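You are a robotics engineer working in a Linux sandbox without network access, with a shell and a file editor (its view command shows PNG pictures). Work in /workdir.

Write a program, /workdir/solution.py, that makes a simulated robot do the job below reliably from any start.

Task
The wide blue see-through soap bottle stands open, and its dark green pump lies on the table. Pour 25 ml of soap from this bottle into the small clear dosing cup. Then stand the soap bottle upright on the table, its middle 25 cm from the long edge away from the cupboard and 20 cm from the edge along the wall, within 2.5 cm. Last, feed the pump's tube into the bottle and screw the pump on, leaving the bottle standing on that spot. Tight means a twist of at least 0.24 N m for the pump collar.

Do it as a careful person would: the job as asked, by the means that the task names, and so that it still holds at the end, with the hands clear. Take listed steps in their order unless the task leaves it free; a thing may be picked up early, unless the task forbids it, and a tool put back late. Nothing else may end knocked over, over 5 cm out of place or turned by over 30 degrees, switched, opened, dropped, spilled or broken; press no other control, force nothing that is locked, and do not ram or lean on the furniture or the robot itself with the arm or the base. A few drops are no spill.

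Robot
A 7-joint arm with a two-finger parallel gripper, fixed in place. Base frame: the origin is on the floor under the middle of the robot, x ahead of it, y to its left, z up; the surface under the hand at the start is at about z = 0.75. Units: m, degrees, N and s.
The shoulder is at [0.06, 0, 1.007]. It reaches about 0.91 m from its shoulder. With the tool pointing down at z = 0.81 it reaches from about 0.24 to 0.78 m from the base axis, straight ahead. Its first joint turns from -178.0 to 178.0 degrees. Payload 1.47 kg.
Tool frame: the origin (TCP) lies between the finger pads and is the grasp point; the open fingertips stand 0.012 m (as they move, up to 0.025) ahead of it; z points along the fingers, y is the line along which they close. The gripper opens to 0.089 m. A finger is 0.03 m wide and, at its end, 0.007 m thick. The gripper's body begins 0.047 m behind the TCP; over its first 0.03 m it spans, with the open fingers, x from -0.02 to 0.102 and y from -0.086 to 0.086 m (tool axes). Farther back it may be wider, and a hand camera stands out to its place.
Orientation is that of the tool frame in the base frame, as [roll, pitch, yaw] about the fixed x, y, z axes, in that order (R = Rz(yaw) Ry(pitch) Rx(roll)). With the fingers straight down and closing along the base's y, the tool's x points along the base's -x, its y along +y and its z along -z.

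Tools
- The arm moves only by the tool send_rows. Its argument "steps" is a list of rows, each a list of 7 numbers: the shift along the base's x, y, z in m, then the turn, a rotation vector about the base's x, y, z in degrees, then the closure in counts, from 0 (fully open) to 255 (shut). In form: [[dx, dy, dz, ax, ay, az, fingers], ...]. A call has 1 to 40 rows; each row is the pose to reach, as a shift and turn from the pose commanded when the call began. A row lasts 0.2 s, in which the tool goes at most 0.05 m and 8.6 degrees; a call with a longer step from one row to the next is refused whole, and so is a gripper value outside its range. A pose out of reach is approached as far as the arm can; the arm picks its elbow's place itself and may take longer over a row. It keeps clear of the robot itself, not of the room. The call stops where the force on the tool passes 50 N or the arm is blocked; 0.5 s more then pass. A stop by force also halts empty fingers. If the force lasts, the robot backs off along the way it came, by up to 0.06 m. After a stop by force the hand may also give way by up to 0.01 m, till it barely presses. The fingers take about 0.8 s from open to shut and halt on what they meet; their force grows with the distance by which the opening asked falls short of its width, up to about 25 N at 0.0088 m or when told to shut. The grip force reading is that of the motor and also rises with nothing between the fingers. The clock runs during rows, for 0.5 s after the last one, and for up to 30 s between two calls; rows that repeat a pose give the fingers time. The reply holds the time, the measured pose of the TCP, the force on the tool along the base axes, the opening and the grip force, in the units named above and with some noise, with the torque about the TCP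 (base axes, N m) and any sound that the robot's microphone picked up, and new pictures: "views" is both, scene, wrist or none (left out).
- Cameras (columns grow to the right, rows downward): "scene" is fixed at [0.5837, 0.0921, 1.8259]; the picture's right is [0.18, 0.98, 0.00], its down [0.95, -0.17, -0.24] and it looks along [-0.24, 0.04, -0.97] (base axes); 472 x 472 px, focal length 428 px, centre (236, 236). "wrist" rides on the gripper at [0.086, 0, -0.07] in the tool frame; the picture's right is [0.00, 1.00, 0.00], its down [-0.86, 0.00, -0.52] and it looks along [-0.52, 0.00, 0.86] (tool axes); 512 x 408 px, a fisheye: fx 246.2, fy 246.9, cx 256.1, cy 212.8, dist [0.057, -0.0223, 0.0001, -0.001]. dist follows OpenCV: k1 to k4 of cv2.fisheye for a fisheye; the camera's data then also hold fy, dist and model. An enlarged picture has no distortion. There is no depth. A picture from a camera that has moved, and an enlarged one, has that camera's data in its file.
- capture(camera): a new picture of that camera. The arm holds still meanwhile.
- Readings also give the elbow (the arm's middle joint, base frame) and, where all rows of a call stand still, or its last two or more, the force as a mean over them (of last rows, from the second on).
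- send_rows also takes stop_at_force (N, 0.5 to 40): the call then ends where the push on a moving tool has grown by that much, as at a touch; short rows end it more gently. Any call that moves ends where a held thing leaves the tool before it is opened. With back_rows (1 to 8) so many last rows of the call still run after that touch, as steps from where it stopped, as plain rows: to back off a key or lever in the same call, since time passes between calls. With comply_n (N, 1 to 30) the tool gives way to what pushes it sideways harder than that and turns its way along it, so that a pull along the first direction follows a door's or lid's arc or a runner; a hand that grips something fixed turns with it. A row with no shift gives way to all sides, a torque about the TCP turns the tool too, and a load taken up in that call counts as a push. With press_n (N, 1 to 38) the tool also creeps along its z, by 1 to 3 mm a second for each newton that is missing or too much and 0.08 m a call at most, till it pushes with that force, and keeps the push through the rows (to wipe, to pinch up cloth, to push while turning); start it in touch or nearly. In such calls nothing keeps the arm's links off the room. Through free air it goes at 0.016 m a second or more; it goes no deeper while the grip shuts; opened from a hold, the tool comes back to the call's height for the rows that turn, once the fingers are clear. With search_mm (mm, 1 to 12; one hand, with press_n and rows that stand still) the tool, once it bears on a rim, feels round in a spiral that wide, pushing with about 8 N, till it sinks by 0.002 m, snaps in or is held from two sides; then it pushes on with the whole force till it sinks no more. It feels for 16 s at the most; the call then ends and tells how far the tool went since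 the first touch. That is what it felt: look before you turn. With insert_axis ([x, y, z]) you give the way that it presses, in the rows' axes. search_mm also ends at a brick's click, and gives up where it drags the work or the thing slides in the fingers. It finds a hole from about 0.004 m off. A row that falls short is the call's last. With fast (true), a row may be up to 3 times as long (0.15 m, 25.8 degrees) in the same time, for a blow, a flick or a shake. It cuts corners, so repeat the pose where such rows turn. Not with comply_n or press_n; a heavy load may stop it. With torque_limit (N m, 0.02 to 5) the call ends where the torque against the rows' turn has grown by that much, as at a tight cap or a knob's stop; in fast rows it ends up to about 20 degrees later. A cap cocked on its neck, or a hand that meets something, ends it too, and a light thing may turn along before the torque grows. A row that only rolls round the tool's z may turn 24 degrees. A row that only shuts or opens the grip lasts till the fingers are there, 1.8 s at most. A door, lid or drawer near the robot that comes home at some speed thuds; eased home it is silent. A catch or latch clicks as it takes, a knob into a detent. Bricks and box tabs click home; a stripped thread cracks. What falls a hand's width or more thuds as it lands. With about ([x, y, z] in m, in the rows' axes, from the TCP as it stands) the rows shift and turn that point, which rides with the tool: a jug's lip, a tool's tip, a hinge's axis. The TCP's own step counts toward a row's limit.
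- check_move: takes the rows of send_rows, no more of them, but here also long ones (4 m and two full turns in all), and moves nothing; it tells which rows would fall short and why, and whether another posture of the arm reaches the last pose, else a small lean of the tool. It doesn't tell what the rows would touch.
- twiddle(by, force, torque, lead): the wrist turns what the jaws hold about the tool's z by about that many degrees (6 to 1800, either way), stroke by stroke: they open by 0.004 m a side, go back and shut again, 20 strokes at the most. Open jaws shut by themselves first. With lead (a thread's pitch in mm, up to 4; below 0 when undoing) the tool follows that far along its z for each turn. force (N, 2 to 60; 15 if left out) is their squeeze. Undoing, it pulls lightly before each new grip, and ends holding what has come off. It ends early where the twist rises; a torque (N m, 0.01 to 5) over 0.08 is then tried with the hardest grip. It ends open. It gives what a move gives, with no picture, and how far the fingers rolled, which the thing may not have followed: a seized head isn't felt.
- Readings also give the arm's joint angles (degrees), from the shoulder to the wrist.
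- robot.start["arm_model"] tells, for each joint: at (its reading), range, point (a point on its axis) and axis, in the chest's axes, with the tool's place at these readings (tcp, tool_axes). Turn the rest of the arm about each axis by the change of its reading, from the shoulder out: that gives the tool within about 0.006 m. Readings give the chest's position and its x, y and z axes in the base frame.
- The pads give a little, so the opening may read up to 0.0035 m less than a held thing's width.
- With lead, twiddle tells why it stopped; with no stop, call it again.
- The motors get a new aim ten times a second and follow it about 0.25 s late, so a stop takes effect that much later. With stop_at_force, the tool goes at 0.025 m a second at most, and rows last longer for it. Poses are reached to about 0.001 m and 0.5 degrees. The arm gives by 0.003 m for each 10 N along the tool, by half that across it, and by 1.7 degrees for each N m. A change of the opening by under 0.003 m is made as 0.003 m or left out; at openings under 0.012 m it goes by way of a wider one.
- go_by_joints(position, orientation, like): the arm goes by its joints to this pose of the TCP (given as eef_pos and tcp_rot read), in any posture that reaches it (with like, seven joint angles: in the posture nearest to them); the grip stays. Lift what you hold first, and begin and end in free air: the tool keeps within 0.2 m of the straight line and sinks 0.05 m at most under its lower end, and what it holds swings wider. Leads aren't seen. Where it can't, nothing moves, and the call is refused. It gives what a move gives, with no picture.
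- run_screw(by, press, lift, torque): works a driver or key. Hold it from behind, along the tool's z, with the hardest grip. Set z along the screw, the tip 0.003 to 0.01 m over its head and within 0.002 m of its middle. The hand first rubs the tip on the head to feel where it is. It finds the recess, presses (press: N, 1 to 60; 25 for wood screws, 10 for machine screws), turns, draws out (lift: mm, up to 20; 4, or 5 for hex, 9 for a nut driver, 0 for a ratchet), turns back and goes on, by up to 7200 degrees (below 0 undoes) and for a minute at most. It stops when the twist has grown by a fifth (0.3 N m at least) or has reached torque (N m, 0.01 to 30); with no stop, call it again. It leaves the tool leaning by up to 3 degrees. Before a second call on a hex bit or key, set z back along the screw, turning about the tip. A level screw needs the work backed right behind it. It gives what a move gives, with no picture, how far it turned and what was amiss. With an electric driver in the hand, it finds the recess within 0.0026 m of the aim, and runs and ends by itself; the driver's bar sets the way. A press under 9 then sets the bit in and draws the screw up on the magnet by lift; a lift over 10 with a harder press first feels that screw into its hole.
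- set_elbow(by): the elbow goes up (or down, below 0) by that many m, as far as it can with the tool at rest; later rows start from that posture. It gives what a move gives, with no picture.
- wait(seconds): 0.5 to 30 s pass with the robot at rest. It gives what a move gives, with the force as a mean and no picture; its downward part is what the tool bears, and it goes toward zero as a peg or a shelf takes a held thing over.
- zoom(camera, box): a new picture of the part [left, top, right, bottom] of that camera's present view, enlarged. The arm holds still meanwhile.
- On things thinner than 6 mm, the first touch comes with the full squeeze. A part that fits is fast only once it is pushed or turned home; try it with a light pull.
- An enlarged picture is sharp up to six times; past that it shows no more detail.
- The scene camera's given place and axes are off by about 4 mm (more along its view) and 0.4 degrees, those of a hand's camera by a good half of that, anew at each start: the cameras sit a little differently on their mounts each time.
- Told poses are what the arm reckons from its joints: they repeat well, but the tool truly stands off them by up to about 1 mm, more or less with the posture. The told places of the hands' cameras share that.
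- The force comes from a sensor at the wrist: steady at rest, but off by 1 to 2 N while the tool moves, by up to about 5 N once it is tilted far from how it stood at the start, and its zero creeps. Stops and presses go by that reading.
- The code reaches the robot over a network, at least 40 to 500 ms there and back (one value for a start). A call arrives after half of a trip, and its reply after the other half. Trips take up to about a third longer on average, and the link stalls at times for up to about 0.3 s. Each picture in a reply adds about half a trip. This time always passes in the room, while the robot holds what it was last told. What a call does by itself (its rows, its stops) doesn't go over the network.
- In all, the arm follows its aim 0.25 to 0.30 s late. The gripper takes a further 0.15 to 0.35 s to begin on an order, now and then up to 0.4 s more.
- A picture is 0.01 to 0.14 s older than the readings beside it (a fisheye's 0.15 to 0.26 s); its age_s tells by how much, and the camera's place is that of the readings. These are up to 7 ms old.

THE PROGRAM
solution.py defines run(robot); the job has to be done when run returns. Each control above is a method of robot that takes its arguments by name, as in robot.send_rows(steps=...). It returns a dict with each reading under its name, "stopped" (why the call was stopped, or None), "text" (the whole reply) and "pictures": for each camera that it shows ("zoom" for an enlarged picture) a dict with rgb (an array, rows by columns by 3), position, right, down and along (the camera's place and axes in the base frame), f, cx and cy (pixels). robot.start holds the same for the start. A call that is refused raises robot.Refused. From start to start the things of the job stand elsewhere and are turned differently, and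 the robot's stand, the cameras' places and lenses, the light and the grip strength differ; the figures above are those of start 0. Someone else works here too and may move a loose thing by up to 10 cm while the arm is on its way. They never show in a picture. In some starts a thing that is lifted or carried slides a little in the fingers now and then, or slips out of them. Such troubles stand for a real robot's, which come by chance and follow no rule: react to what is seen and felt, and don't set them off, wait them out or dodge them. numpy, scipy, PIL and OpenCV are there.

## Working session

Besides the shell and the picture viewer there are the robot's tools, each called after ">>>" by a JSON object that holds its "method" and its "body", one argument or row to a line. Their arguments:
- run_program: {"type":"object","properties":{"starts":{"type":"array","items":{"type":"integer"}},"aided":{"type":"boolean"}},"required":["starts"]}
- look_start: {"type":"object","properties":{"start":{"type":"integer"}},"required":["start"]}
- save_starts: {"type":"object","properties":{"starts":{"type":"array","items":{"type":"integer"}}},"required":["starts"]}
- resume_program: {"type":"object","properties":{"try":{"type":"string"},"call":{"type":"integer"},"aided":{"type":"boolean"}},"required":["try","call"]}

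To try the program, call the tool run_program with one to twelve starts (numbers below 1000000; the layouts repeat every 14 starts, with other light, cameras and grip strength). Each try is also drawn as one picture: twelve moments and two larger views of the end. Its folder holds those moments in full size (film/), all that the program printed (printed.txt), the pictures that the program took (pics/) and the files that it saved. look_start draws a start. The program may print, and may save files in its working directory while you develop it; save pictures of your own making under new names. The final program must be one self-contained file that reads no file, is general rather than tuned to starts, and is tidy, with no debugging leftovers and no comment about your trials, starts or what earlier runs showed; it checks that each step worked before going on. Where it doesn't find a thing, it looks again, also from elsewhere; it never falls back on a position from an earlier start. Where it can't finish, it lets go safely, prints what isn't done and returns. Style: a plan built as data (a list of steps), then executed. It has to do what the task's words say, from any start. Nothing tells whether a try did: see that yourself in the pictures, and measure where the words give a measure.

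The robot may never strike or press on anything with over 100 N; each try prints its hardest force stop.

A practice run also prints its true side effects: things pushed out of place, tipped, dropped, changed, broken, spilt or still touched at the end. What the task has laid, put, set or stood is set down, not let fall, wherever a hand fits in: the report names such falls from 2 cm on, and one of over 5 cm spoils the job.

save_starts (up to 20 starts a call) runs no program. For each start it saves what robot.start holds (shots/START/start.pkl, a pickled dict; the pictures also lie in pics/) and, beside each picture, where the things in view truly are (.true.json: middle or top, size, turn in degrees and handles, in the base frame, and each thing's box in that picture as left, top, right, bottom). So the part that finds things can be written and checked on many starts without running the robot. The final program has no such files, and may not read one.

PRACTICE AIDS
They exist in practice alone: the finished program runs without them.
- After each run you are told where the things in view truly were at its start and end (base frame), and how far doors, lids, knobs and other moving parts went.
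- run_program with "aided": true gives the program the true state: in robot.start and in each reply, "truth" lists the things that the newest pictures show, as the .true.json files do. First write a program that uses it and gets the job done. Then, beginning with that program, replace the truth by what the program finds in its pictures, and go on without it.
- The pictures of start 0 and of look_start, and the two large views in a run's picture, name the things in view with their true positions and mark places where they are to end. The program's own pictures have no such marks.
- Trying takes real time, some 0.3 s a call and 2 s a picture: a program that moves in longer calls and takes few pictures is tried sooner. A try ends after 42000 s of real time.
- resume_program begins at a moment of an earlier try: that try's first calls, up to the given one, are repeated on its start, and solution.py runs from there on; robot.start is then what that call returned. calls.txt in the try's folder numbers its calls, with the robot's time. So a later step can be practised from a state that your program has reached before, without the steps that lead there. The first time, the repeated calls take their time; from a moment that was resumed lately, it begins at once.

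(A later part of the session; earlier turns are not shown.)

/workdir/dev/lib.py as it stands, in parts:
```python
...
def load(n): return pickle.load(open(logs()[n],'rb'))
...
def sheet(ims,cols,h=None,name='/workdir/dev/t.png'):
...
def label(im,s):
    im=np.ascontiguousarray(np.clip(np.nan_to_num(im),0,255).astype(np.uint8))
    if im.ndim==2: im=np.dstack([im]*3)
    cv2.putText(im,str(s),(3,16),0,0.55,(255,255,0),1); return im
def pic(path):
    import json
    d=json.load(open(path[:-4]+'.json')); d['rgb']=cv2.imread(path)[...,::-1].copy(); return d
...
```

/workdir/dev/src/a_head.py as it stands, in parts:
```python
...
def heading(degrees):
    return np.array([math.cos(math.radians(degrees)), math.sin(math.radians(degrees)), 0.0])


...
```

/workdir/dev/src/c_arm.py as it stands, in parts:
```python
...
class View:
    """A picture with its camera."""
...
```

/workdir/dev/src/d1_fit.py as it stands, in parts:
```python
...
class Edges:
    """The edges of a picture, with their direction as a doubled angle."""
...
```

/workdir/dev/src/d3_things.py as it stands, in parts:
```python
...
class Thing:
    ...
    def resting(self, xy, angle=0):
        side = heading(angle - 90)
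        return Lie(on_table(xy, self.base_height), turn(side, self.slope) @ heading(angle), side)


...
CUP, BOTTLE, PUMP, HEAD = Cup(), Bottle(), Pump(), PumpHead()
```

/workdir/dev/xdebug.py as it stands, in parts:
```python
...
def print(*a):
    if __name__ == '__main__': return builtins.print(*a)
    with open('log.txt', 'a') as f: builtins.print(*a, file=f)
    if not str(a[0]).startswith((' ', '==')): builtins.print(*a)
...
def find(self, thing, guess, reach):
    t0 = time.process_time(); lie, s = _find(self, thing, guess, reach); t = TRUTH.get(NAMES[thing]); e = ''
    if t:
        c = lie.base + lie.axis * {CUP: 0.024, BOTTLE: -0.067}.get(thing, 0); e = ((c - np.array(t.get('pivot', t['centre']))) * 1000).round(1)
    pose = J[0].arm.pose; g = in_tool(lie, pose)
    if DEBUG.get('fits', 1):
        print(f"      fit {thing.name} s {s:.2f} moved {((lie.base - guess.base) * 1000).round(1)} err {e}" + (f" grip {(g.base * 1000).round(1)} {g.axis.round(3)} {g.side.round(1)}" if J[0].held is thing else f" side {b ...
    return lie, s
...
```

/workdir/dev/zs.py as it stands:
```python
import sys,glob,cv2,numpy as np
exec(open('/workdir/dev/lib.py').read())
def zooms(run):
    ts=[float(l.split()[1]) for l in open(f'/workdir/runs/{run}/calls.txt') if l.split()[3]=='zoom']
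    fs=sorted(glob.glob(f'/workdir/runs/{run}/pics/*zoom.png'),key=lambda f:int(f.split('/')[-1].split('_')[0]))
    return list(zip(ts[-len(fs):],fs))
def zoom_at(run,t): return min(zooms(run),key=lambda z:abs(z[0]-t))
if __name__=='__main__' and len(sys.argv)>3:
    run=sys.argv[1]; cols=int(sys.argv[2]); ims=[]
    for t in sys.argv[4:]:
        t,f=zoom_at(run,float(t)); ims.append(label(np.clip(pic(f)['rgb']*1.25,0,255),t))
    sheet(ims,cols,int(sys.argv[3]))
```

>>> {"method": "run_program", "body": {
  "starts": [0,1,3,4,5,6,7,8],
  "aided": true
}}

```text
start 0: the program ran to its end; ended at 256 s after 145 calls; force stops 0; side effects: none; picture: runs/023_start0/film.png
truly, at the start (base frame, m): soap pump bottle middle [0.389, 0.142, 0.817], turned 77.0 degrees; dosing cup middle [0.328, -0.102, 0.774], turned 143.0 degrees; table top top [0.7, 0.025, 0.75], turned 0.0 degrees; white spray button middle [0.556, 0.496, 0.859], slid to -0.0 (shut 0.0, open 0.005); spray top middle [0.556, 0.496, 0.803], turned -25.0 degrees
truly, at the end (base frame, m): soap pump bottle middle [0.486, 0.453, 0.817], turned 15.0 degrees; dosing cup middle [0.328, -0.102, 0.774], turned 143.0 degrees; table top top [0.7, 0.025, 0.75], turned 0.0 degrees; jar lid middle [0.59, -0.15, 0.779], turned 0.0 degrees; travel jar middle [0.59, -0.15, 0.766], turned 0.0 degrees; bottle cap middle [0.6, -0.28, 0.831], turned -85.0 degrees; medium travel bottle middle [0.6, -0.28, 0.793], turned -85.0 degrees
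truly, parts that move: white spray button slides from 0 (shut) to 5 (open) mm: -0 at the start, -0 to -0 on the way, -0 at the end; blue spray button slides from 0 (shut) to 5 (open) mm: -0 at the start, -0 to -0 on the way, -0 at the end; soap pump slides from 0 (shut) to 11 (open) mm: -0 at the start, -0 to -0 on the way, -0 at the end; kitchen scale tare button slides from 0 (shut) to 2 (open) mm: -0 at the start, -0 to -0 on the way, -0 at the end; pump swivel turns from 0 (shut) to 360 (open) degrees: -0 at the start, -0 to -0 on the way, -0 at the end
empty the arm finds no free way there

start 1: the program ran to its end; ended at 193 s after 120 calls; force stops 0; side effects: soap bottle tipped; soap bottle is still touched; picture: runs/023_start1/film.png
truly, at the start (base frame, m): soap pump bottle middle [0.567, -0.013, 0.817], turned 37.0 degrees; dosing cup middle [0.381, 0.006, 0.774], turned 122.0 degrees; table top top [0.7, -0.075, 0.75], turned 0.0 degrees; bottle cap middle [0.6, -0.38, 0.831], turned -85.0 degrees; jar lid middle [0.59, -0.25, 0.779], turned 0.0 degrees; travel jar middle [0.59, -0.25, 0.766], turned 0.0 degrees; medium travel bottle middle [0.6, -0.38, 0.793], turned -85.0 degrees; bottle cap middle [0.69, -0.385, 0.831], turned -95.0 degrees; sponge middle [0.72, -0.25, 0.766]; medium travel bottle middle [0.69, -0.385, 0.793], turned -95.0 degrees
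truly, at the end (base frame, m): soap pump bottle middle [0.381, -0.057, 0.828], turned 9.0 degrees; dosing cup middle [0.381, 0.006, 0.774], turned 122.0 degrees; table top top [0.7, -0.075, 0.75], turned 0.0 degrees; jar lid middle [0.59, -0.25, 0.779], turned 0.0 degrees; travel jar middle [0.59, -0.25, 0.766], turned 0.0 degrees; soap pump middle [0.656, 0.101, 0.76], slid to -0.0 (shut 0.0, open 0.011); pump collar middle [0.654, 0.189, 0.771], turned 0.0 degrees; sponge middle [0.72, -0.25, 0.766]; medium travel bottle middle [0.6, -0.38, 0.793], turned -85.0 degrees; spray top middle [0.699, 0.25, 0.803], turned -25.0 degrees; spray hood middle [0.699, 0.25, 0.856], turned -25.0 degrees; white spray button middle [0.699, 0.25, 0.859], slid to -0.0 (shut 0.0, open 0.005); slim spray bottle middle [0.699, 0.25, 0.795], turned -25.0 degrees
truly, parts that move: white spray button slides from 0 (shut) to 5 (open) mm: -0 at the start, -0 to -0 on the way, -0 at the end; soap pump slides from 0 (shut) to 11 (open) mm: -0 at the start, -0 to -0 on the way, -0 at the end; blue spray button slides from 0 (shut) to 5 (open) mm: -0 at the start, -0 to -0 on the way, -0 at the end; pump swivel turns from 0 (shut) to 360 (open) degrees: -0 at the start, -0 to -0 on the way, -0 at the end
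pour the dose into the cup: the dosing cup is not where it was
find the dosing cup: the arm finds no free way there
find the dosing cup: the dosing cup is nowhere to be seen
look over the table: the arm finds no free way there
look over the table: the arm finds no free way there
look over the table: the arm finds no free way there
look over the table: the arm finds no free way there
look over the table: the arm finds no free way there
look over the table: the arm finds no free way there
look over the table: the arm finds no free way there
let go: the arm finds no free way there
Not done: look over the table; find the dosing cup; pour the dose into the cup; stand the bottle on its spot; feed the tube into the bottle; screw the pump down; tighten the collar; check the work and take the hand away

start 3: the program ran to its end; ended at 174 s after 132 calls; force stops 0; side effects: none; picture: runs/023_start3/film.png
truly, at the start (base frame, m): soap pump bottle middle [0.397, 0.227, 0.817], turned -99.0 degrees; dosing cup middle [0.481, 0.243, 0.774], turned -113.0 degrees; table top top [0.75, -0.025, 0.75], turned 0.0 degrees; jar lid middle [0.64, -0.2, 0.779], turned 0.0 degrees
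truly, at the end (base frame, m): soap pump bottle middle [0.534, 0.407, 0.817], turned -99.0 degrees; dosing cup middle [0.481, 0.243, 0.774], turned -113.0 degrees; table top top [0.75, -0.025, 0.75], turned 0.0 degrees; pump collar middle [0.704, 0.239, 0.771], turned 0.0 degrees; pump swivel middle [0.703, 0.172, 0.763], turned to -0.0 degrees (shut 0.0, open 360.0); soap pump middle [0.706, 0.151, 0.76], slid to -0.0 (shut 0.0, open 0.011); spray top middle [0.854, 0.446, 0.803], turned -25.0 degrees; slim spray bottle middle [0.854, 0.446, 0.795], turned -25.0 degrees
truly, parts that move: white spray button slides from 0 (shut) to 5 (open) mm: -0 at the start, -0 to -0 on the way, -0 at the end; blue spray button slides from 0 (shut) to 5 (open) mm: -0 at the start, -0 to -0 on the way, -0 at the end; soap pump slides from 0 (shut) to 11 (open) mm: -0 at the start, -0 to -0 on the way, -0 at the end; pump swivel turns from 0 (shut) to 360 (open) degrees: -0 at the start, -0 to -0 on the way, -0 at the end
empty the arm finds no free way there

start 4: the program ran to its end; ended at 236 s after 105 calls; force stops 0; side effects: soap bottle tipped; soap bottle is still touched; picture: runs/023_start4/film.png
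truly, at the start (base frame, m): soap pump bottle middle [0.541, 0.112, 0.817], turned -10.0 degrees; dosing cup middle [0.416, -0.035, 0.774], turned -1.0 degrees; table top top [0.7, -0.075, 0.75], turned 0.0 degrees; jar lid middle [0.59, -0.25, 0.779], turned 0.0 degrees; travel jar middle [0.59, -0.25, 0.766], turned 0.0 degrees; bottle cap middle [0.6, -0.38, 0.831], turned -85.0 degrees; medium travel bottle middle [0.6, -0.38, 0.793], turned -85.0 degrees; bottle cap middle [0.69, -0.385, 0.831], turned -95.0 degrees; sponge middle [0.72, -0.25, 0.766]; soap pump middle [0.656, 0.101, 0.76], slid to -0.0 (shut 0.0, open 0.011); pump swivel middle [0.653, 0.122, 0.763], turned to -0.0 degrees (shut 0.0, open 360.0); medium travel bottle middle [0.69, -0.385, 0.793], turned -95.0 degrees
truly, at the end (base frame, m): soap pump bottle middle [0.417, -0.097, 0.835], turned 0.0 degrees; dosing cup middle [0.416, -0.035, 0.774], turned -1.0 degrees; table top top [0.7, -0.075, 0.75], turned 0.0 degrees; jar lid middle [0.59, -0.25, 0.779], turned 0.0 degrees; travel jar middle [0.59, -0.25, 0.766], turned 0.0 degrees; soap pump middle [0.656, 0.101, 0.76], slid to -0.0 (shut 0.0, open 0.011); pump collar middle [0.654, 0.189, 0.771], turned 0.0 degrees; bottle cap middle [0.6, -0.38, 0.831], turned -85.0 degrees; medium travel bottle middle [0.6, -0.38, 0.793], turned -85.0 degrees; sponge middle [0.72, -0.25, 0.766]; bottle cap middle [0.69, -0.385, 0.831], turned -95.0 degrees; medium travel bottle middle [0.69, -0.385, 0.793], turned -95.0 degrees
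truly, parts that move: soap pump slides from 0 (shut) to 11 (open) mm: -0 at the start, -0 to -0 on the way, -0 at the end; pump swivel turns from 0 (shut) to 360 (open) degrees: -0 at the start, -0 to -0 on the way, -0 at the end; white spray button slides from 0 (shut) to 5 (open) mm: -0 at the start, -0 to -0 on the way, -0 at the end; blue spray button slides from 0 (shut) to 5 (open) mm: -0 at the start, -0 to -0 on the way, -0 at the end
pour the dose into the cup: the dosing cup is not where it was
find the dosing cup: the arm finds no free way there
find the dosing cup: the dosing cup is nowhere to be seen
look over the table: the arm finds no free way there
look over the table: the arm finds no free way there
look over the table: the arm finds no free way there
look over the table: the arm finds no free way there
look over the table: the arm finds no free way there
look over the table: the arm finds no free way there
look over the table: the arm finds no free way there
let go: the arm finds no free way there
Not done: look over the table; find the dosing cup; pour the dose into the cup; stand the bottle on its spot; feed the tube into the bottle; screw the pump down; tighten the collar; check the work and take the hand away

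start 5: the program ran to its end; ended at 281 s after 191 calls; force stops 0; side effects: dosing cup tipped; spilled 18 ml or g; dosing cup was pushed out of place; dosing cup is still touched; something was spilt; picture: runs/023_start5/film.png
truly, at the start (base frame, m): soap pump bottle middle [0.665, 0.468, 0.817], turned -41.0 degrees; dosing cup middle [0.467, -0.096, 0.774], turned 68.0 degrees; table top top [0.7, -0.025, 0.75], turned 0.0 degrees; soap pump middle [0.656, 0.151, 0.76], slid to -0.0 (shut 0.0, open 0.011); jar lid middle [0.59, -0.2, 0.779], turned 0.0 degrees
truly, at the end (base frame, m): soap pump bottle middle [0.485, 0.406, 0.817], turned -16.0 degrees; dosing cup middle [0.471, -0.091, 0.95], turned -64.0 degrees; table top top [0.7, -0.025, 0.75], turned 0.0 degrees; jar lid middle [0.59, -0.2, 0.779], turned 0.0 degrees; bottle cap middle [0.6, -0.33, 0.831], turned -85.0 degrees; medium travel bottle middle [0.6, -0.33, 0.793], turned -85.0 degrees; sponge middle [0.72, -0.2, 0.766]; bottle cap middle [0.69, -0.335, 0.831], turned -95.0 degrees; medium travel bottle middle [0.69, -0.335, 0.793], turned -95.0 degrees; soap pump middle [0.656, 0.151, 0.76], slid to -0.0 (shut 0.0, open 0.011); pump swivel middle [0.653, 0.172, 0.763], turned to -0.0 degrees (shut 0.0, open 360.0); pump collar middle [0.654, 0.239, 0.771], turned 0.0 degrees; funnel middle [0.795, -0.32, 0.787], turned 110.0 degrees
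truly, parts that move: soap pump slides from 0 (shut) to 11 (open) mm: -0 at the start, -0 to -0 on the way, -0 at the end; pump swivel turns from 0 (shut) to 360 (open) degrees: -0 at the start, -0 to -0 on the way, -0 at the end; white spray button slides from 0 (shut) to 5 (open) mm: -0 at the start, -0 to -0 on the way, -0 at the end; blue spray button slides from 0 (shut) to 5 (open) mm: -0 at the start, -0 to -0 on the way, -0 at the end; kitchen scale tare button slides from 0 (shut) to 2 (open) mm: -0 at the start, -0 to -0 on the way, -0 at the end
pour the dose into the cup: a move did not arrive: the held thing left the tool; the commanded pose is now the measured one
the soap bottle slipped out of the fingers

start 6: the program ran to its end; ended at 182 s after 142 calls; force stops 0; side effects: none; picture: runs/023_start6/film.png
truly, at the start (base frame, m): soap pump bottle middle [0.41, 0.057, 0.817], turned 158.0 degrees; dosing cup middle [0.506, 0.082, 0.774], turned 87.0 degrees; table top top [0.75, -0.025, 0.75], turned 0.0 degrees
truly, at the end (base frame, m): soap pump bottle middle [0.534, 0.408, 0.817], turned -172.0 degrees; dosing cup middle [0.506, 0.082, 0.774], turned 87.0 degrees; table top top [0.75, -0.025, 0.75], turned 0.0 degrees; soap pump middle [0.706, 0.151, 0.76], slid to -0.0 (shut 0.0, open 0.011); pump swivel middle [0.703, 0.172, 0.763], turned to -0.0 degrees (shut 0.0, open 360.0); pump collar middle [0.704, 0.239, 0.771], turned 0.0 degrees; white spray button middle [0.749, 0.277, 0.859], slid to -0.0 (shut 0.0, open 0.005); spray hood middle [0.749, 0.277, 0.856], turned -25.0 degrees; spray top middle [0.749, 0.277, 0.803], turned -25.0 degrees; slim spray bottle middle [0.749, 0.277, 0.795],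 turned -25.0 degrees; blue spray button middle [0.811, 0.267, 0.874], slid to -0.0 (shut 0.0, open 0.005); spray top middle [0.811, 0.267, 0.811], turned 20.0 degrees; tall spray bottle middle [0.811, 0.267, 0.803], turned 20.0 degrees
truly, parts that move: white spray button slides from 0 (shut) to 5 (open) mm: -0 at the start, -0 to -0 on the way, -0 at the end; blue spray button slides from 0 (shut) to 5 (open) mm: -0 at the start, -0 to -0 on the way, -0 at the end; soap pump slides from 0 (shut) to 11 (open) mm: -0 at the start, -0 to -0 on the way, -0 at the end; pump swivel turns from 0 (shut) to 360 (open) degrees: -0 at the start, -0 to -0 on the way, -0 at the end
empty the arm finds no free way there

start 7: the program ran to its end; ended at 194 s after 138 calls; force stops 0; side effects: none; picture: runs/023_start7/film.png
truly, at the start (base frame, m): soap pump bottle middle [0.615, 0.453, 0.817], turned 126.0 degrees; dosing cup middle [0.469, 0.05, 0.774], turned -58.0 degrees; table top top [0.7, 0.025, 0.75], turned 0.0 degrees
truly, at the end (base frame, m): soap pump bottle middle [0.484, 0.454, 0.817], turned 141.0 degrees; dosing cup middle [0.469, 0.05, 0.774], turned -58.0 degrees; table top top [0.7, 0.025, 0.75], turned 0.0 degrees; jar lid middle [0.59, -0.15, 0.779], turned 0.0 degrees; travel jar middle [0.59, -0.15, 0.766], turned 0.0 degrees; sponge middle [0.72, -0.15, 0.766]; soap pump middle [0.656, 0.201, 0.76], slid to -0.0 (shut 0.0, open 0.011); pump swivel middle [0.653, 0.222, 0.763], turned to -0.0 degrees (shut 0.0, open 360.0); pump collar middle [0.654, 0.289, 0.771], turned 0.0 degrees
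truly, parts that move: white spray button slides from 0 (shut) to 5 (open) mm: -0 at the start, -0 to -0 on the way, -0 at the end; blue spray button slides from 0 (shut) to 5 (open) mm: -0 at the start, -0 to -0 on the way, -0 at the end; soap pump slides from 0 (shut) to 11 (open) mm: -0 at the start, -0 to -0 on the way, -0 at the end; pump swivel turns from 0 (shut) to 360 (open) degrees: -0 at the start, -0 to -0 on the way, -0 at the end
empty the arm finds no free way there

start 8: the program ran to its end; ended at 307 s after 157 calls; force stops 0; side effects: dosing cup tipped; spilled 24 ml or g; dosing cup was pushed out of place; dosing cup is still touched; something was spilt; picture: runs/023_start8/film.png
truly, at the start (base frame, m): soap pump bottle middle [0.31, 0.141, 0.817], turned -148.0 degrees; dosing cup middle [0.268, 0.007, 0.774], turned -152.0 degrees; table top top [0.7, -0.025, 0.75], turned 0.0 degrees; jar lid middle [0.59, -0.2, 0.779], turned 0.0 degrees; soap pump middle [0.656, 0.151, 0.76], slid to -0.0 (shut 0.0, open 0.011); pump collar middle [0.654, 0.239, 0.771], turned 0.0 degrees
truly, at the end (base frame, m): soap pump bottle middle [0.485, 0.405, 0.817], turned -180.0 degrees; dosing cup middle [0.263, 0.008, 0.938], turned 94.0 degrees; table top top [0.7, -0.025, 0.75], turned 0.0 degrees; jar lid middle [0.59, -0.2, 0.779], turned 0.0 degrees; travel jar middle [0.59, -0.2, 0.766], turned 0.0 degrees; soap pump middle [0.656, 0.151, 0.76], slid to -0.0 (shut 0.0, open 0.011)
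truly, parts that move: soap pump slides from 0 (shut) to 11 (open) mm: -0 at the start, -0 to -0 on the way, -0 at the end; white spray button slides from 0 (shut) to 5 (open) mm: -0 at the start, -0 to -0 on the way, -0 at the end; blue spray button slides from 0 (shut) to 5 (open) mm: -0 at the start, -0 to -0 on the way, -0 at the end; kitchen scale tare button slides from 0 (shut) to 2 (open) mm: -0 at the start, -0 to -0 on the way, -0 at the end; pump swivel turns from 0 (shut) to 360 (open) degrees: -0 at the start, -0 to -0 on the way, -0 at the end
pick up the bottle: the soap bottle does not show in the fingers
```

```bash
cd /workdir; for r in runs/023_*; do echo $r; grep -v "dose 0.00\|level 0.0\|^==" $r/log.txt | sed 's/  */ /g; s/ cup gripped.*//' | cut -c1-110 | tr '\n' '|'; echo; grep "dose 0.00" $r/log.txt | tail -1; done
```

```text
runs/023_start0
 camera [ 4.0722 0.0337 -1.9087]| spot err [6.724 3.6788]| weight [0.52, 0.34, -1.89] [0.38, 0.34, 0.15]| steps| dose 3.39 t 176.5 tilt 91.4 hand 95.50| level 4.5 disc 5.1 hand 95.53 t 176.5 | level 4.5 disc 5.1 hand 95.53 t 180.9 | dose 9.37 t 183.6 tilt 93.2 hand 96.70| level 11.0 disc 10.9 hand 96.75 t 183.6 | level 11.1 disc 11.0 hand 96.75 t 188.0 | dose 15.60 t 190.7 tilt 95.3 hand 97.60| level 15.7 disc 15.7 hand 97.64 t 190.7 | level 15.7 disc 15.6 hand 97.64 t 195.1 | dose 20.39 t 197.8 tilt 96.2 hand 98.40| level 20.1 disc 20.0 hand 98.50 t 197.8 | level 20.2 disc 20.0 hand 98.50 t 202.3 | level 22.1 disc 21.9 hand 88.61 t 204.6 back| level 22.2 disc 22.1 hand 88.62 t 211.5 waited| level 22.2 disc 22.2 hand 72.34 t 214.1 70| level 22.6 disc 22.5 hand 57.40 t 216.9 55| level 23.2 disc 22.8 hand 42.25 t 225.7 40| level 23.6 disc 23.1 hand 33.22 t 253.1 stood|empty the arm finds no free way there|
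      dose 0.00 t 171.9 tilt 89.5 hand 93.90
runs/023_start1
 camera [-2.2873 0.4569 3.3405]| spot err [6.3154 6.6931]| weight [0.2, 0.3, -2.01] [0.2, 0.41, -0.11]| steps| dose 5.71 t 128.6 tilt 90.6 hand 90.00| level 8.5 disc 8.4 hand 89.92 t 128.6 | level 11.2 disc 11.2 hand 89.93 t 131.6 | dose 14.47 t 133.3 tilt 91.5 hand 90.80| level 17.5 disc 17.5 hand 90.79 t 133.3 | level 20.5 disc 20.4 hand 90.79 t 136.3 | dose 20.39 t 138.1 tilt 92.3 hand 91.50| level 25.1 disc 25.0 hand 91.40 t 138.1 | level 25.9 disc 25.7 hand 91.40 t 141.2 |pour the dose into the cup: the dosing cup is not where it was|find the dosing cup: the arm finds no free way there|find the dosing cup: the dosing cup is nowhere to be seen|look over the table: the arm finds no free way there|look over the table: the arm finds no free way there|look over the table: the arm finds no free way there|look over the table: the arm finds no free way there|look over the table: the arm finds no free way there|look over the table: the arm finds no free way there|look over the table: the arm finds no free way there|let go: the arm finds no free way there|Not done: look over the table; find the dosing cup; pour the dose into the cup; stand the bottle on its spot; |
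      dose 0.00 t 125.5 tilt 88.4 hand 88.60
runs/023_start3
 camera [-1.1486 -2.4889 2.3257]| spot err [4.4625 7.084 ]| weight [0.32, 0.83, -2.32] [0.24, 0.8, -0.38]| steady| level 7.7 disc 7.8 hand 89.02 t 126.7 | level 9.4 disc 9.5 hand 89.35 t 129.0 | level 11.4 disc 11.5 hand 89.95 t 130.0 | level 14.6 disc 14.6 hand 89.96 t 130.9 | level 16.5 disc 16.4 hand 90.60 t 132.0 | level 18.2 disc 18.2 hand 91.20 t 133.0 | level 21.4 disc 21.5 hand 91.55 t 133.9 | level 23.2 disc 23.5 hand 81.76 t 135.3 back| level 24.7 disc 24.3 hand 81.79 t 141.3 waited| level 25.9 disc 25.7 hand 69.95 t 142.6 70| level 26.1 disc 25.7 hand 55.27 t 144.5 55| level 26.4 disc 26.0 hand 39.89 t 152.0 40| level 25.7 disc 26.0 hand 33.13 t 172.8 stood|empty the arm finds no free way there|
      dose 0.00 t 126.7 tilt 88.9 hand 89.00
runs/023_start4
 camera [-1.7432 -1.7108 -4.198 ]| spot err [3.7966 6.4556]| weight [-0.42, 0.03, -2.34] [-0.17, 0.04, 0.04]| steps| level 7.2 disc 7.1 hand 87.37 t 170.3 | level 8.4 disc 8.3 hand 87.37 t 175.1 |pour the dose into the cup: the dosing cup is not where it was|find the dosing cup: the arm finds no free way there|find the dosing cup: the dosing cup is nowhere to be seen|look over the table: the arm finds no free way there|look over the table: the arm finds no free way there|look over the table: the arm finds no free way there|look over the table: the arm finds no free way there|look over the table: the arm finds no free way there|look over the table: the arm finds no free way there|look over the table: the arm finds no free way there|let go: the arm finds no free way there|Not done: look over the table; find the dosing cup; pour the dose into the cup; stand the bottle on its spot; |
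      dose 0.00 t 170.3 tilt 87.6 hand 87.10
runs/023_start5
 camera [-0.3037 -0.284 2.894 ]| spot err [6.196 6.6851]| weight [-0.3, 0.53, -2.7] [-0.13, 0.12, -0.73]|pour the dose into the cup: a move did not arrive: the held thing left the tool; the commanded pose is now the|the soap bottle slipped out of the fingers| weight [0.19, -0.7, -1.6] [0.28, -0.24, 0.43]| steps| dose 6.44 t 180.7 tilt 98.2 hand 94.70| level 10.0 disc 10.1 hand 94.72 t 180.7 | level 10.0 disc 10.1 hand 94.72 t 183.9 | dose 14.23 t 185.7 tilt 97.8 hand 95.60| level 15.7 disc 15.9 hand 95.65 t 185.7 | level 15.9 disc 16.0 hand 95.65 t 189.0 | dose 18.85 t 190.8 tilt 98.6 hand 96.50| level 19.5 disc 19.4 hand 96.60 t 190.8 | level 19.5 disc 19.5 hand 96.60 t 193.9 | level 20.0 disc 20.1 hand 86.72 t 195.3 back| level 20.4 disc 20.3 hand 86.74 t 201.4 waited| level 20.7 disc 20.6 hand 67.97 t 203.2 70| level 20.9 disc 20.8 hand 52.56 t 205.2 55| level 20.7 disc 21.0 hand 38.06 t 212.7 40| level 22.8 disc 21.9 hand 32.92 t 234.2 stood|| level 22.2 disc 21.2 hand 14.89 t 250.3 after lift|
      dose 0.00 t 177.5 tilt 92.8 hand 93.20
runs/023_start6
 camera [3.2613 1.5345 1.7268]| spot err [2.9549 6.7995]| weight [-0.08, 0.0, -1.88] [-0.38, -0.41, -0.15]| steady| level 4.1 disc 4.0 hand 92.64 t 132.5 | level 5.6 disc 5.6 hand 92.62 t 134.8 | level 7.5 disc 7.7 hand 93.29 t 135.8 | level 10.1 disc 10.0 hand 93.91 t 136.9 | level 11.9 disc 11.7 hand 93.91 t 137.8 | level 12.7 disc 12.9 hand 94.57 t 138.7 | level 15.6 disc 15.7 hand 94.92 t 139.7 | level 18.1 disc 18.1 hand 95.67 t 140.6 | level 20.5 disc 20.4 hand 95.66 t 141.6 | level 23.7 disc 23.7 hand 85.98 t 143.0 back| level 25.7 disc 25.6 hand 86.01 t 149.0 waited| level 25.8 disc 25.7 hand 70.97 t 150.6 70| level 26.1 disc 26.0 hand 55.95 t 152.4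 55| level 26.2 disc 26.1 hand 41.24 t 160.1 40| level 26.1 disc 26.0 hand 33.00 t 180.4 stood|empty the arm finds no free way there|
      dose 0.00 t 132.5 tilt 91.7 hand 92.70
runs/023_start7
 camera [ 1.2183 -2.7248 -0.9406]| spot err [5.2082 3.8479]| weight [-0.5, -0.65, -1.33] [-0.36, -0.22, 0.46]| steady| dose 1.68 t 140.2 tilt 93.0 hand 92.70| level 4.1 disc 4.3 hand 92.53 t 140.2 | level 5.2 disc 5.4 hand 93.11 t 142.9 | level 7.8 disc 7.7 hand 93.52 t 144.2 | level 10.4 disc 10.6 hand 93.95 t 145.4 | level 13.5 disc 13.5 hand 94.51 t 146.6 | level 15.9 disc 16.0 hand 94.92 t 147.8 | level 20.0 disc 20.0 hand 95.52 t 149.0 | level 21.5 disc 21.7 hand 95.93 t 150.2 | level 25.0 disc 24.9 hand 85.98 t 151.8 back| level 26.1 disc 26.0 hand 86.00 t 158.1 waited| level 26.4 disc 26.2 hand 69.67 t 160.1 70| level 26.6 disc 26.7 hand 54.25 t 162.2 55| level 26.9 disc 26.8 hand 39.86 t 170.1 40| level 26.5 disc 26.8 hand 32.95 t 192.1 stood|empty the arm finds no free way there|
      dose 0.00 t 136.6 tilt 92.7 hand 91.50
runs/023_start8
 camera [-0.7295 2.4261 -0.8414]| spot err [3.5919 4.0636]|pick up the bottle: the soap bottle does not show in the fingers| weight [-0.12, 0.01, -1.55] [0.0, 0.02, 0.84]| steps| dose 5.10 t 174.6 tilt 86.2 hand 93.60| level 9.5 disc 9.8 hand 93.65 t 174.6 | level 11.0 disc 11.4 hand 93.66 t 179.2 | dose 15.48 t 182.0 tilt 86.0 hand 94.10| level 16.2 disc 16.6 hand 94.14 t 182.0 | level 16.2 disc 16.5 hand 94.14 t 186.8 | dose 19.85 t 189.5 tilt 88.6 hand 95.20| level 22.3 disc 3.3 hand 95.27 t 189.5 | level 27.9 disc 2.4 hand 95.27 t 194.2 | level 29.1 disc 29.0 hand 85.46 t 196.6 back| level 29.0 disc 28.9 hand 85.46 t 203.7 waited| level 29.3 disc 29.0 hand 76.62 t 205.9 70| level 29.3 disc 29.2 hand 61.87 t 208.6 55| level 29.8 disc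 29.9 hand 46.68 t 217.7 40| level 29.6 disc 29.6 hand 33.10 t 244.7 stood|| level 29.6 disc 29.3 hand 14.69 t 268.9 after lift|
      dose 0.00 t 169.9 tilt 85.0 hand 92.30
```

```bash
cd /workdir
python3 - <<'EOF'
exec(open('/workdir/dev/lib.py').read())
ims=[]
for s in (5,8):
    f=sorted(glob.glob(f'runs/023_start{s}/pics/*wrist.png'),key=lambda f:int(f.split('/')[-1].split('_')[0]))[-1]
    ims.append(pic(f)['rgb'][130:408,110:400]*1.5)
    im=cv2.imread(sorted(glob.glob(f'runs/023_start{s}/film/*'))[-1])[...,::-1]; print(im.shape); ims.append(im*1.5)
sheet(ims,4,500)
EOF
```

```text
(400, 640, 3)
(400, 640, 3)
```

View /workdir/dev/t.png

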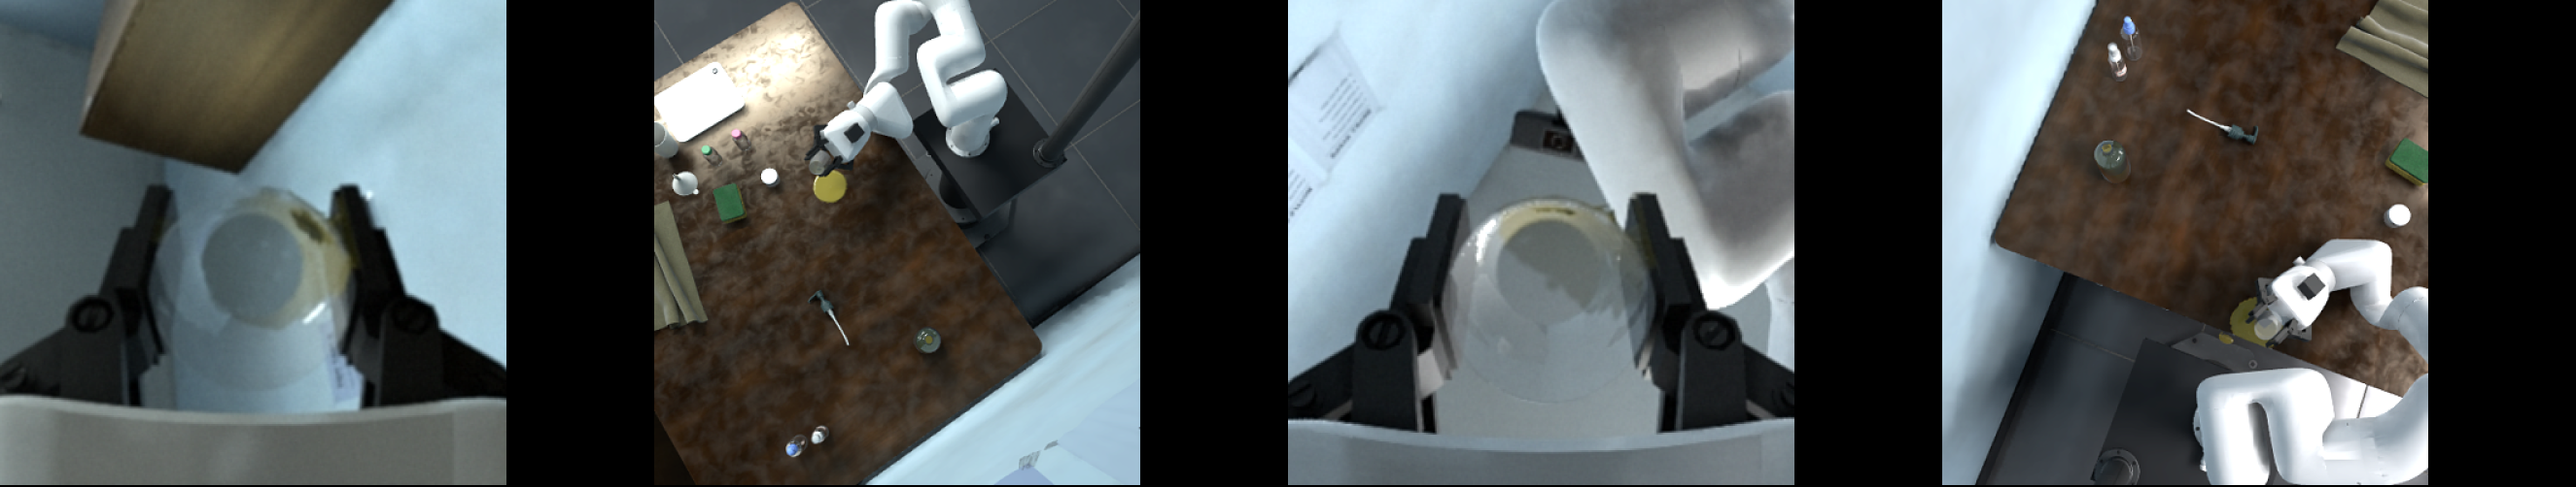

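```bash
cd /workdir; cat > dev/v22.py <<'EOF'
import sys
sys.argv=['x']
exec(open('/workdir/dev/zs.py').read())
ims=[]
for run,ts in (('023_start5',(201.6,234.4,250.5)),('023_start8',(203.9,245,269.1)),('023_start1',(138.3,141.4,143.2)),('023_start4',(170.5,175.3,178))):
    for t in ts:
        t,f=zoom_at(run,t); ims.append(label(pic(f)['rgb']*1.2,f'{run} {t}'))
sheet(ims,6,330)
EOF
python3 dev/v22.py
```

```text
(no output)
```

View /workdir/dev/t.png

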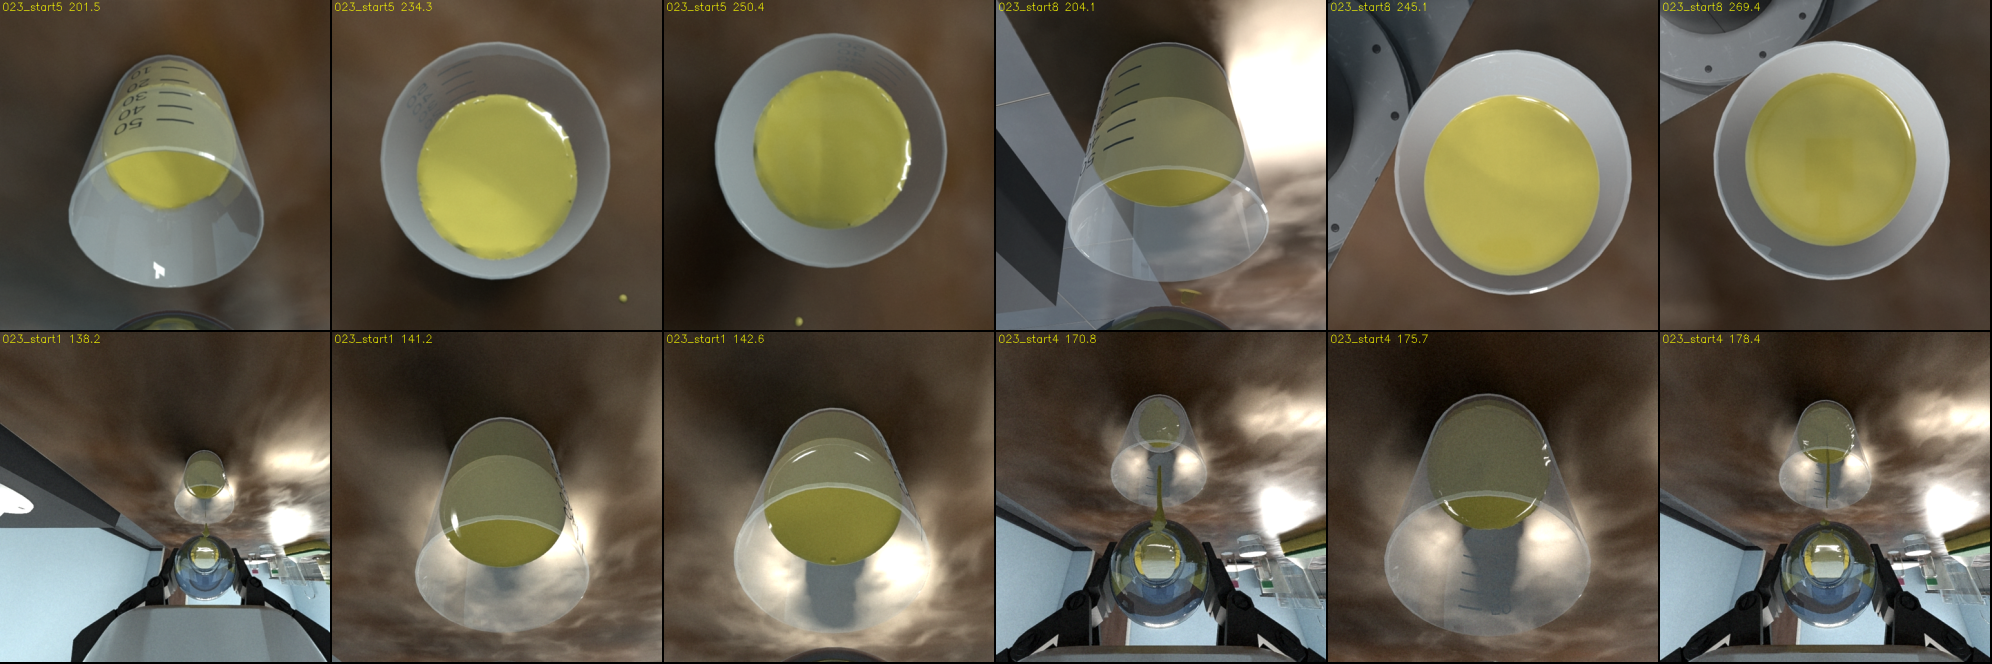

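```bash
cd /workdir; grep "^==" runs/023_start5/log.txt | tr '\n' ' '; echo; grep "^==" runs/023_start8/log.txt | tr '\n' ' '; echo; sed -n '54,75p' runs/023_start5/calls.txt | tr '\n' ' '; echo;  sed -n '50,62p' runs/023_start8/calls.txt | tr '\n' ' '
cat > dev/v22.py <<'EOF'
import sys
sys.argv=['x']
exec(open('/workdir/dev/zs.py').read())
ims=[]
for run,k in (('023_start5',range(7,15)),('023_start8',range(5,13))):
    z=zooms(run)
    for i in k:
        t,f=z[i]; ims.append(label(pic(f)['rgb']*1.2,f'{run} {t}'))
sheet(ims,8,250)
EOF
python3 dev/v22.py
```

```text
== look over the table t 0.0 == find the dosing cup t 36.0 == check the hand's camera t 41.9 == measure out the bottle's spot t 52.0 == find the soap bottle t 58.8 == pick up the bottle t 61.9 == pour the dose into the cup t 81.8 == find the soap bottle t 91.3 == pick up the bottle t 97.3 == pour the dose into the cup t 117.4 == stand the bottle on its spot t 212.7 == find the pump t 229.3 
== look over the table t 0.0 == find the dosing cup t 44.8 == check the hand's camera t 55.9 == measure out the bottle's spot t 72.0 == find the soap bottle t 81.9 == pick up the bottle t 85.2 == pour the dose into the cup t 112.2 == stand the bottle on its spot t 217.7 == find the pump t 238.3 
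54 81.9 s zoom 55 85.7 s wait 56 87.8 s go_by_joints 57 89.4 s wait 58 91.3 s send_rows 59 92.6 s go_by_joints 60 92.8 s capture 61 92.9 s capture 62 95.5 s go_by_joints 63 95.6 s capture 64 95.8 s capture 65 97.3 s go_by_joints 66 97.4 s zoom 67 99.1 s send_rows 68 100.8 s go_by_joints 69 102.4 s go_by_joints 70 102.5 s zoom 71 105.3 s send_rows 72 105.4 s zoom 73 107.9 s send_rows 74 109.6 s send_rows 75 109.7 s zoom 
50 93.6 s send_rows 51 94.0 s zoom 52 97.0 s send_rows 53 98.7 s send_rows 54 99.1 s zoom 55 103.1 s wait 56 105.1 s send_rows 57 107.7 s send_rows 58 108.1 s zoom 59 112.2 s wait 60 115.2 s wait 61 117.3 s go_by_joints 62 119.3 s go_by_joints 
```

View /workdir/dev/t.png

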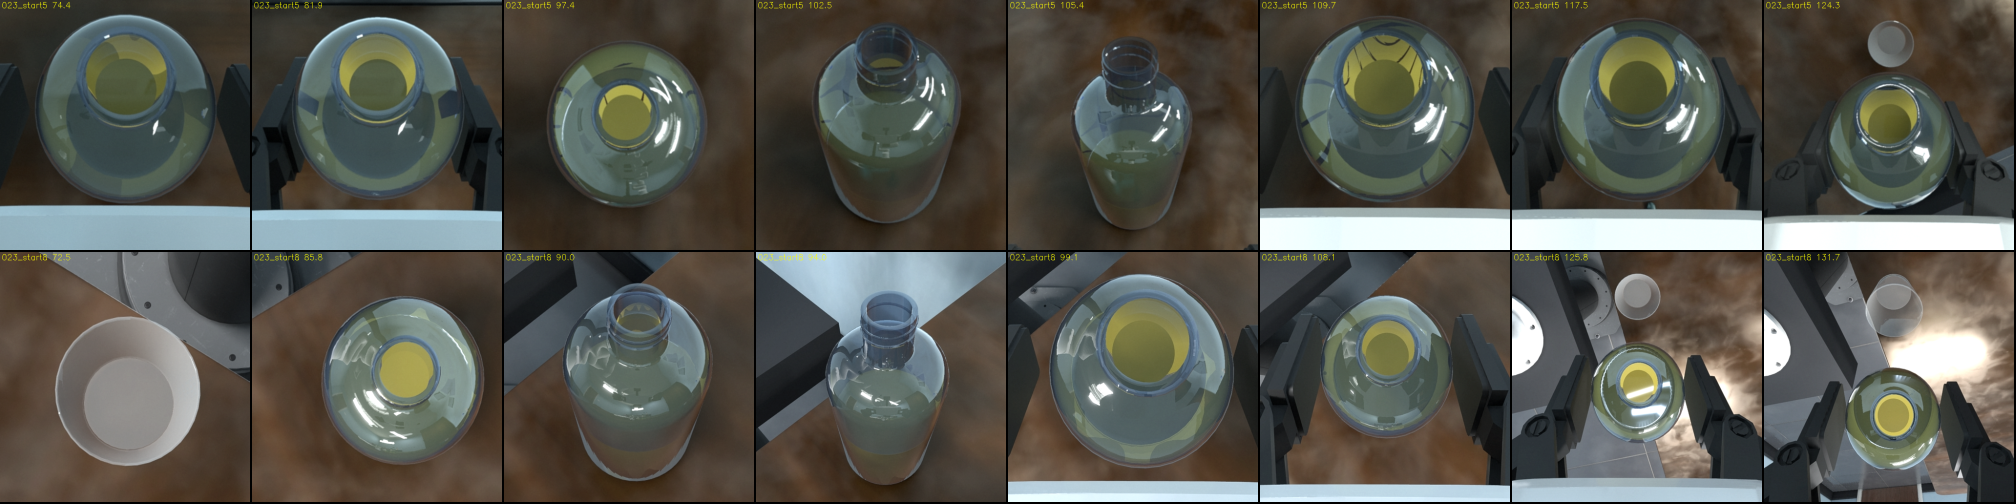

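```bash
cd /workdir; cat > dev/v23.py <<'EOF'
import sys
sys.argv=['x']
exec(open('/workdir/dev/zs.py').read())
cups={0:(.328,-.102),1:(.381,.006),3:(.481,.243),4:(.416,-.035),5:(.467,-.096),6:(.506,.082),7:(.469,.05),8:(.268,.007)}
rng=np.random.default_rng(0)
for s,xy in cups.items():
    run=f'023_start{s}'; out=[]; bad=[]; bad2=[]
    L=[(t,View(pic(f))) for t,f in zooms(run)]
    L=[(t,v) for t,v in L if np.linalg.norm(v.position[:2]-xy)<0.09 and v.position[2]<0.87]
    for t,v in L[::-1][:14:2]:
        e=Edges(v); c,sc=e.find(CUP,CUP.resting(xy),CUP.play); out.append(sc)
        g=CUP.resting(c.base[:2]+heading(rng.uniform(0,360))[:2]*0.03)
        bad.append(e.find(CUP,g,CUP.play)[1]); bad2.append(e.find(CUP,g,(0.004,0.004,0.004,0,0,0,0))[1])
    print(s,np.round(out,2),np.round(bad,2),np.round(bad2,2))
EOF
python3 dev/v23.py
```

```text
0 [0.58 0.61 0.66 0.59 0.58 0.66 0.6 ] [0.2  0.19 0.21 0.15 0.22 0.14 0.24] [0.12 0.15 0.06 0.08 0.1  0.1  0.12]
1 [0.41 0.51 0.5  0.5  0.45 0.48 0.48] [0.18 0.1  0.08 0.22 0.12 0.14 0.13] [0.   0.07 0.03 0.07 0.06 0.09 0.08]
3 [0.68 0.63 0.63 0.62 0.65 0.75 0.75] [0.12 0.14 0.23 0.25 0.19 0.24 0.17] [0.04 0.11 0.09 0.06 0.09 0.07 0.03]
4 [0.41 0.41 0.48 0.49 0.49 0.47 0.42] [0.1  0.15 0.12 0.11 0.13 0.12 0.11] [0.03 0.04 0.06 0.03 0.04 0.1  0.09]
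5 [0.67 0.67 0.79 0.68 0.67 0.84 0.82] [0.15 0.15 0.19 0.26 0.15 0.18 0.29] [0.04 0.03 0.02 0.12 0.02 0.01 0.04]
6 [0.51 0.55 0.52 0.52 0.5  0.51 0.66] [0.17 0.12 0.16 0.16 0.14 0.15 0.13] [0.06 0.06 0.1  0.07 0.06 0.09 0.05]
7 [0.58 0.56 0.56 0.51 0.52 0.56 0.58] [0.13 0.17 0.15 0.14 0.17 0.2  0.12] [0.07 0.14 0.06 0.09 0.06 0.16 0.05]
8 [] [] []
```

```bash
cd /workdir; sed -n '126,160p' runs/020_start26/log.txt | cut -c1-200; grep -h "grip" runs/020_start26/log.txt | grep pump | sed 's/.*grip//' | tail -12
```

```text
== stand the bottle on its spot t 274.9
      fit soap bottle s 0.64 moved [ -6.1   1.4 -10.5] err [ 1.4 -1.2 -3.1] grip [ 26.8  -0.5 -31.4] [ 0.676 -0.005 -0.737] [-0.7  0.2 -0.7] 1.1s
   send_rows{'stop_at_force': 3.5} t 285.3 p [0.4872, 0.4064, 0.8389] rot [-179.5, -42.4, -15.3] F [0.2, -0.8, 0.6] T [0.08, 0.05, 0.1] w 0.0609 24.8 stopped in row 8: the force on the tool changed by
      fit soap bottle s 0.72 moved [ 1.4 -1.  -1.2] err [ 2.5 -1.  -1.2] 0.8s
   saved 294.4
== find the pump t 294.4
      fit pump s 0.72 moved [ 4.3  5.  -0.5] err [ 1.3  1.  -0.5] side 1 ax [0.02 0.99 0.15] 1.1s
== pick up the pump t 300.8
      fit pump s 0.76 moved [-0.2 -0.3 -1.4] err [ 1.1  0.7 -1.9] side 2 ax [0.02 0.99 0.16] 1.1s
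      fit pump s 0.70 moved [-0.4 -0.4  1. ] err [ 0.6  0.3 -0.9] side -4 ax [0.02 0.99 0.13] 1.1s
      fit pump s 0.65 moved [0.4 0.5 1. ] err [1.  0.8 0.1] side -3 ax [0.02 0.99 0.11] 1.1s
      fit pump s 0.61 moved [-0.4  0.6 -0. ] err [1.3 1.2 0.2] grip [-7.4  0.3 15. ] [ 0.986 -0.001  0.165] [ 0.1  0.9 -0.5] 1.2s
   saved 325.9
== feed the tube into the bottle t 325.9
      fit pump s 0.64 moved [-1.2  2.1  2.5] err [-1.2  1.7  0.6] grip [-10.3   0.3  17. ] [ 0.979 -0.001  0.202] [ 0.2  0.6 -0.8] 1.1s
      fit soap bottle s 0.39 moved [-4.5  6.5 -2.8] err [-2.   5.5 -4.1] 0.7s
feed the tube into the bottle: the soap bottle is not where it was
   saved 338.6
== find the soap bottle t 338.6
      fit soap bottle s 0.67 moved [ 1.6  1.4 -2. ] err [ 1.6 -0.6 -2. ] 0.7s
== feed the tube into the bottle t 348.8
      fit pump s 0.59 moved [ 0.2 -0.3 -1.2] err [1.1 2.1 0.6] grip [-9.   0.1 16.9] [ 0.988 -0.003  0.155] [ 0.1  0.8 -0.6] 1.1s
      fit soap bottle s 0.31 moved [-0.8  5.3  0.2] err [ 0.8  4.6 -1.8] 0.7s
feed the tube into the bottle: the soap bottle is not where it was
   saved 360.3
== find the soap bottle t 360.3
      fit soap bottle s 0.49 moved [-3.3 -3.7 -1.7] err [ 1.7 -0.7 -1.7] 0.7s
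== feed the tube into the bottle t 370.6
      fit pump s 0.55 moved [-0.7 -0.8 -0. ] err [ 1.1  1.2 -0.2] grip [-8.8  0.6 16. ] [ 0.998 -0.005  0.062] [-0.   0.8  0.6] 1.1s
      fit soap bottle s 0.25 moved [-0.3  5.9 -0.3] err [ 1.4  5.2 -2.1] 0.7s
feed the tube into the bottle: the soap bottle is not where it was
   saved 383.2
== find the soap bottle t 383.2
      fit soap bottle s 0.54 moved [-3.2 10.1 -0.6] err [ 1.8 -1.9 -0.6] 0.7s
== feed the tube into the bottle t 393.1
 [-7.4  0.3 15. ] [ 0.986 -0.001  0.165] [ 0.1  0.9 -0.5] 1.2s
 [-10.3   0.3  17. ] [ 0.979 -0.001  0.202] [ 0.2  0.6 -0.8] 1.1s
 [-9.   0.1 16.9] [ 0.988 -0.003  0.155] [ 0.1  0.8 -0.6] 1.1s
 [-8.8  0.6 16. ] [ 0.998 -0.005  0.062] [-0.   0.8  0.6] 1.1s
 [-10.   -0.3  17.8] [ 0.997 -0.003  0.078] [-0.   0.9  0.5] 1.1s
 [-8.1 -0.7 15.8] [ 1.    -0.    -0.002] [0.  0.9 0.5] 1.1s
 [-9.1 -0.2 16.5] [ 0.993  0.001 -0.116] [0.1 0.4 0.9] 1.1s
 [-9.   0.3 16.5] [ 0.985 -0.004 -0.175] [0.1 0.7 0.7] 1.1s
 [-7.1 -0.2 15.2] [ 0.977 -0.001 -0.213] [0.1 0.8 0.6] 1.1s
 [-7.4 -0.2 13.1] [ 0.973  0.009 -0.23 ] [0.2 0.5 0.8] 1.1s
```

```bash
cd /workdir; python3 - <<'EOF'
import json,glob
f=sorted(glob.glob('shots/*/pics/*scene.true.json'))[0]
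d=json.load(open(f)); 
for t in (d if isinstance(d,list) else d.get('things',d)):
    if 'table' in str(t) or 'goal' in str(t) or 'scale' in str(t): print(t)
import subprocess
print(subprocess.run("grep -h -o '{[^{]*kitchen scale\"[^}]*}' shots/*/pics/*.true.json | head -3; grep -l 'kitchen scale' shots/*/pics/*.true.json | head",shell=True,capture_output=True,text=True).stdout)
exec(open('/workdir/dev/lib.py').read())
fs=sorted(glob.glob('runs/023_start3/pics/*wrist.png'),key=lambda f:int(f.split('/')[-1].split('_')[0]))
sheet([cv2.resize(pic(fs[i])['rgb'],None,fx=1.6,fy=1.6)*1.3 for i in (9,8)],2)
EOF
```

```text
{'name': 'table top', 'top': [0.7, 0.025, 0.75], 'size': [0.89, 1.21], 'yaw': 0.0}
```

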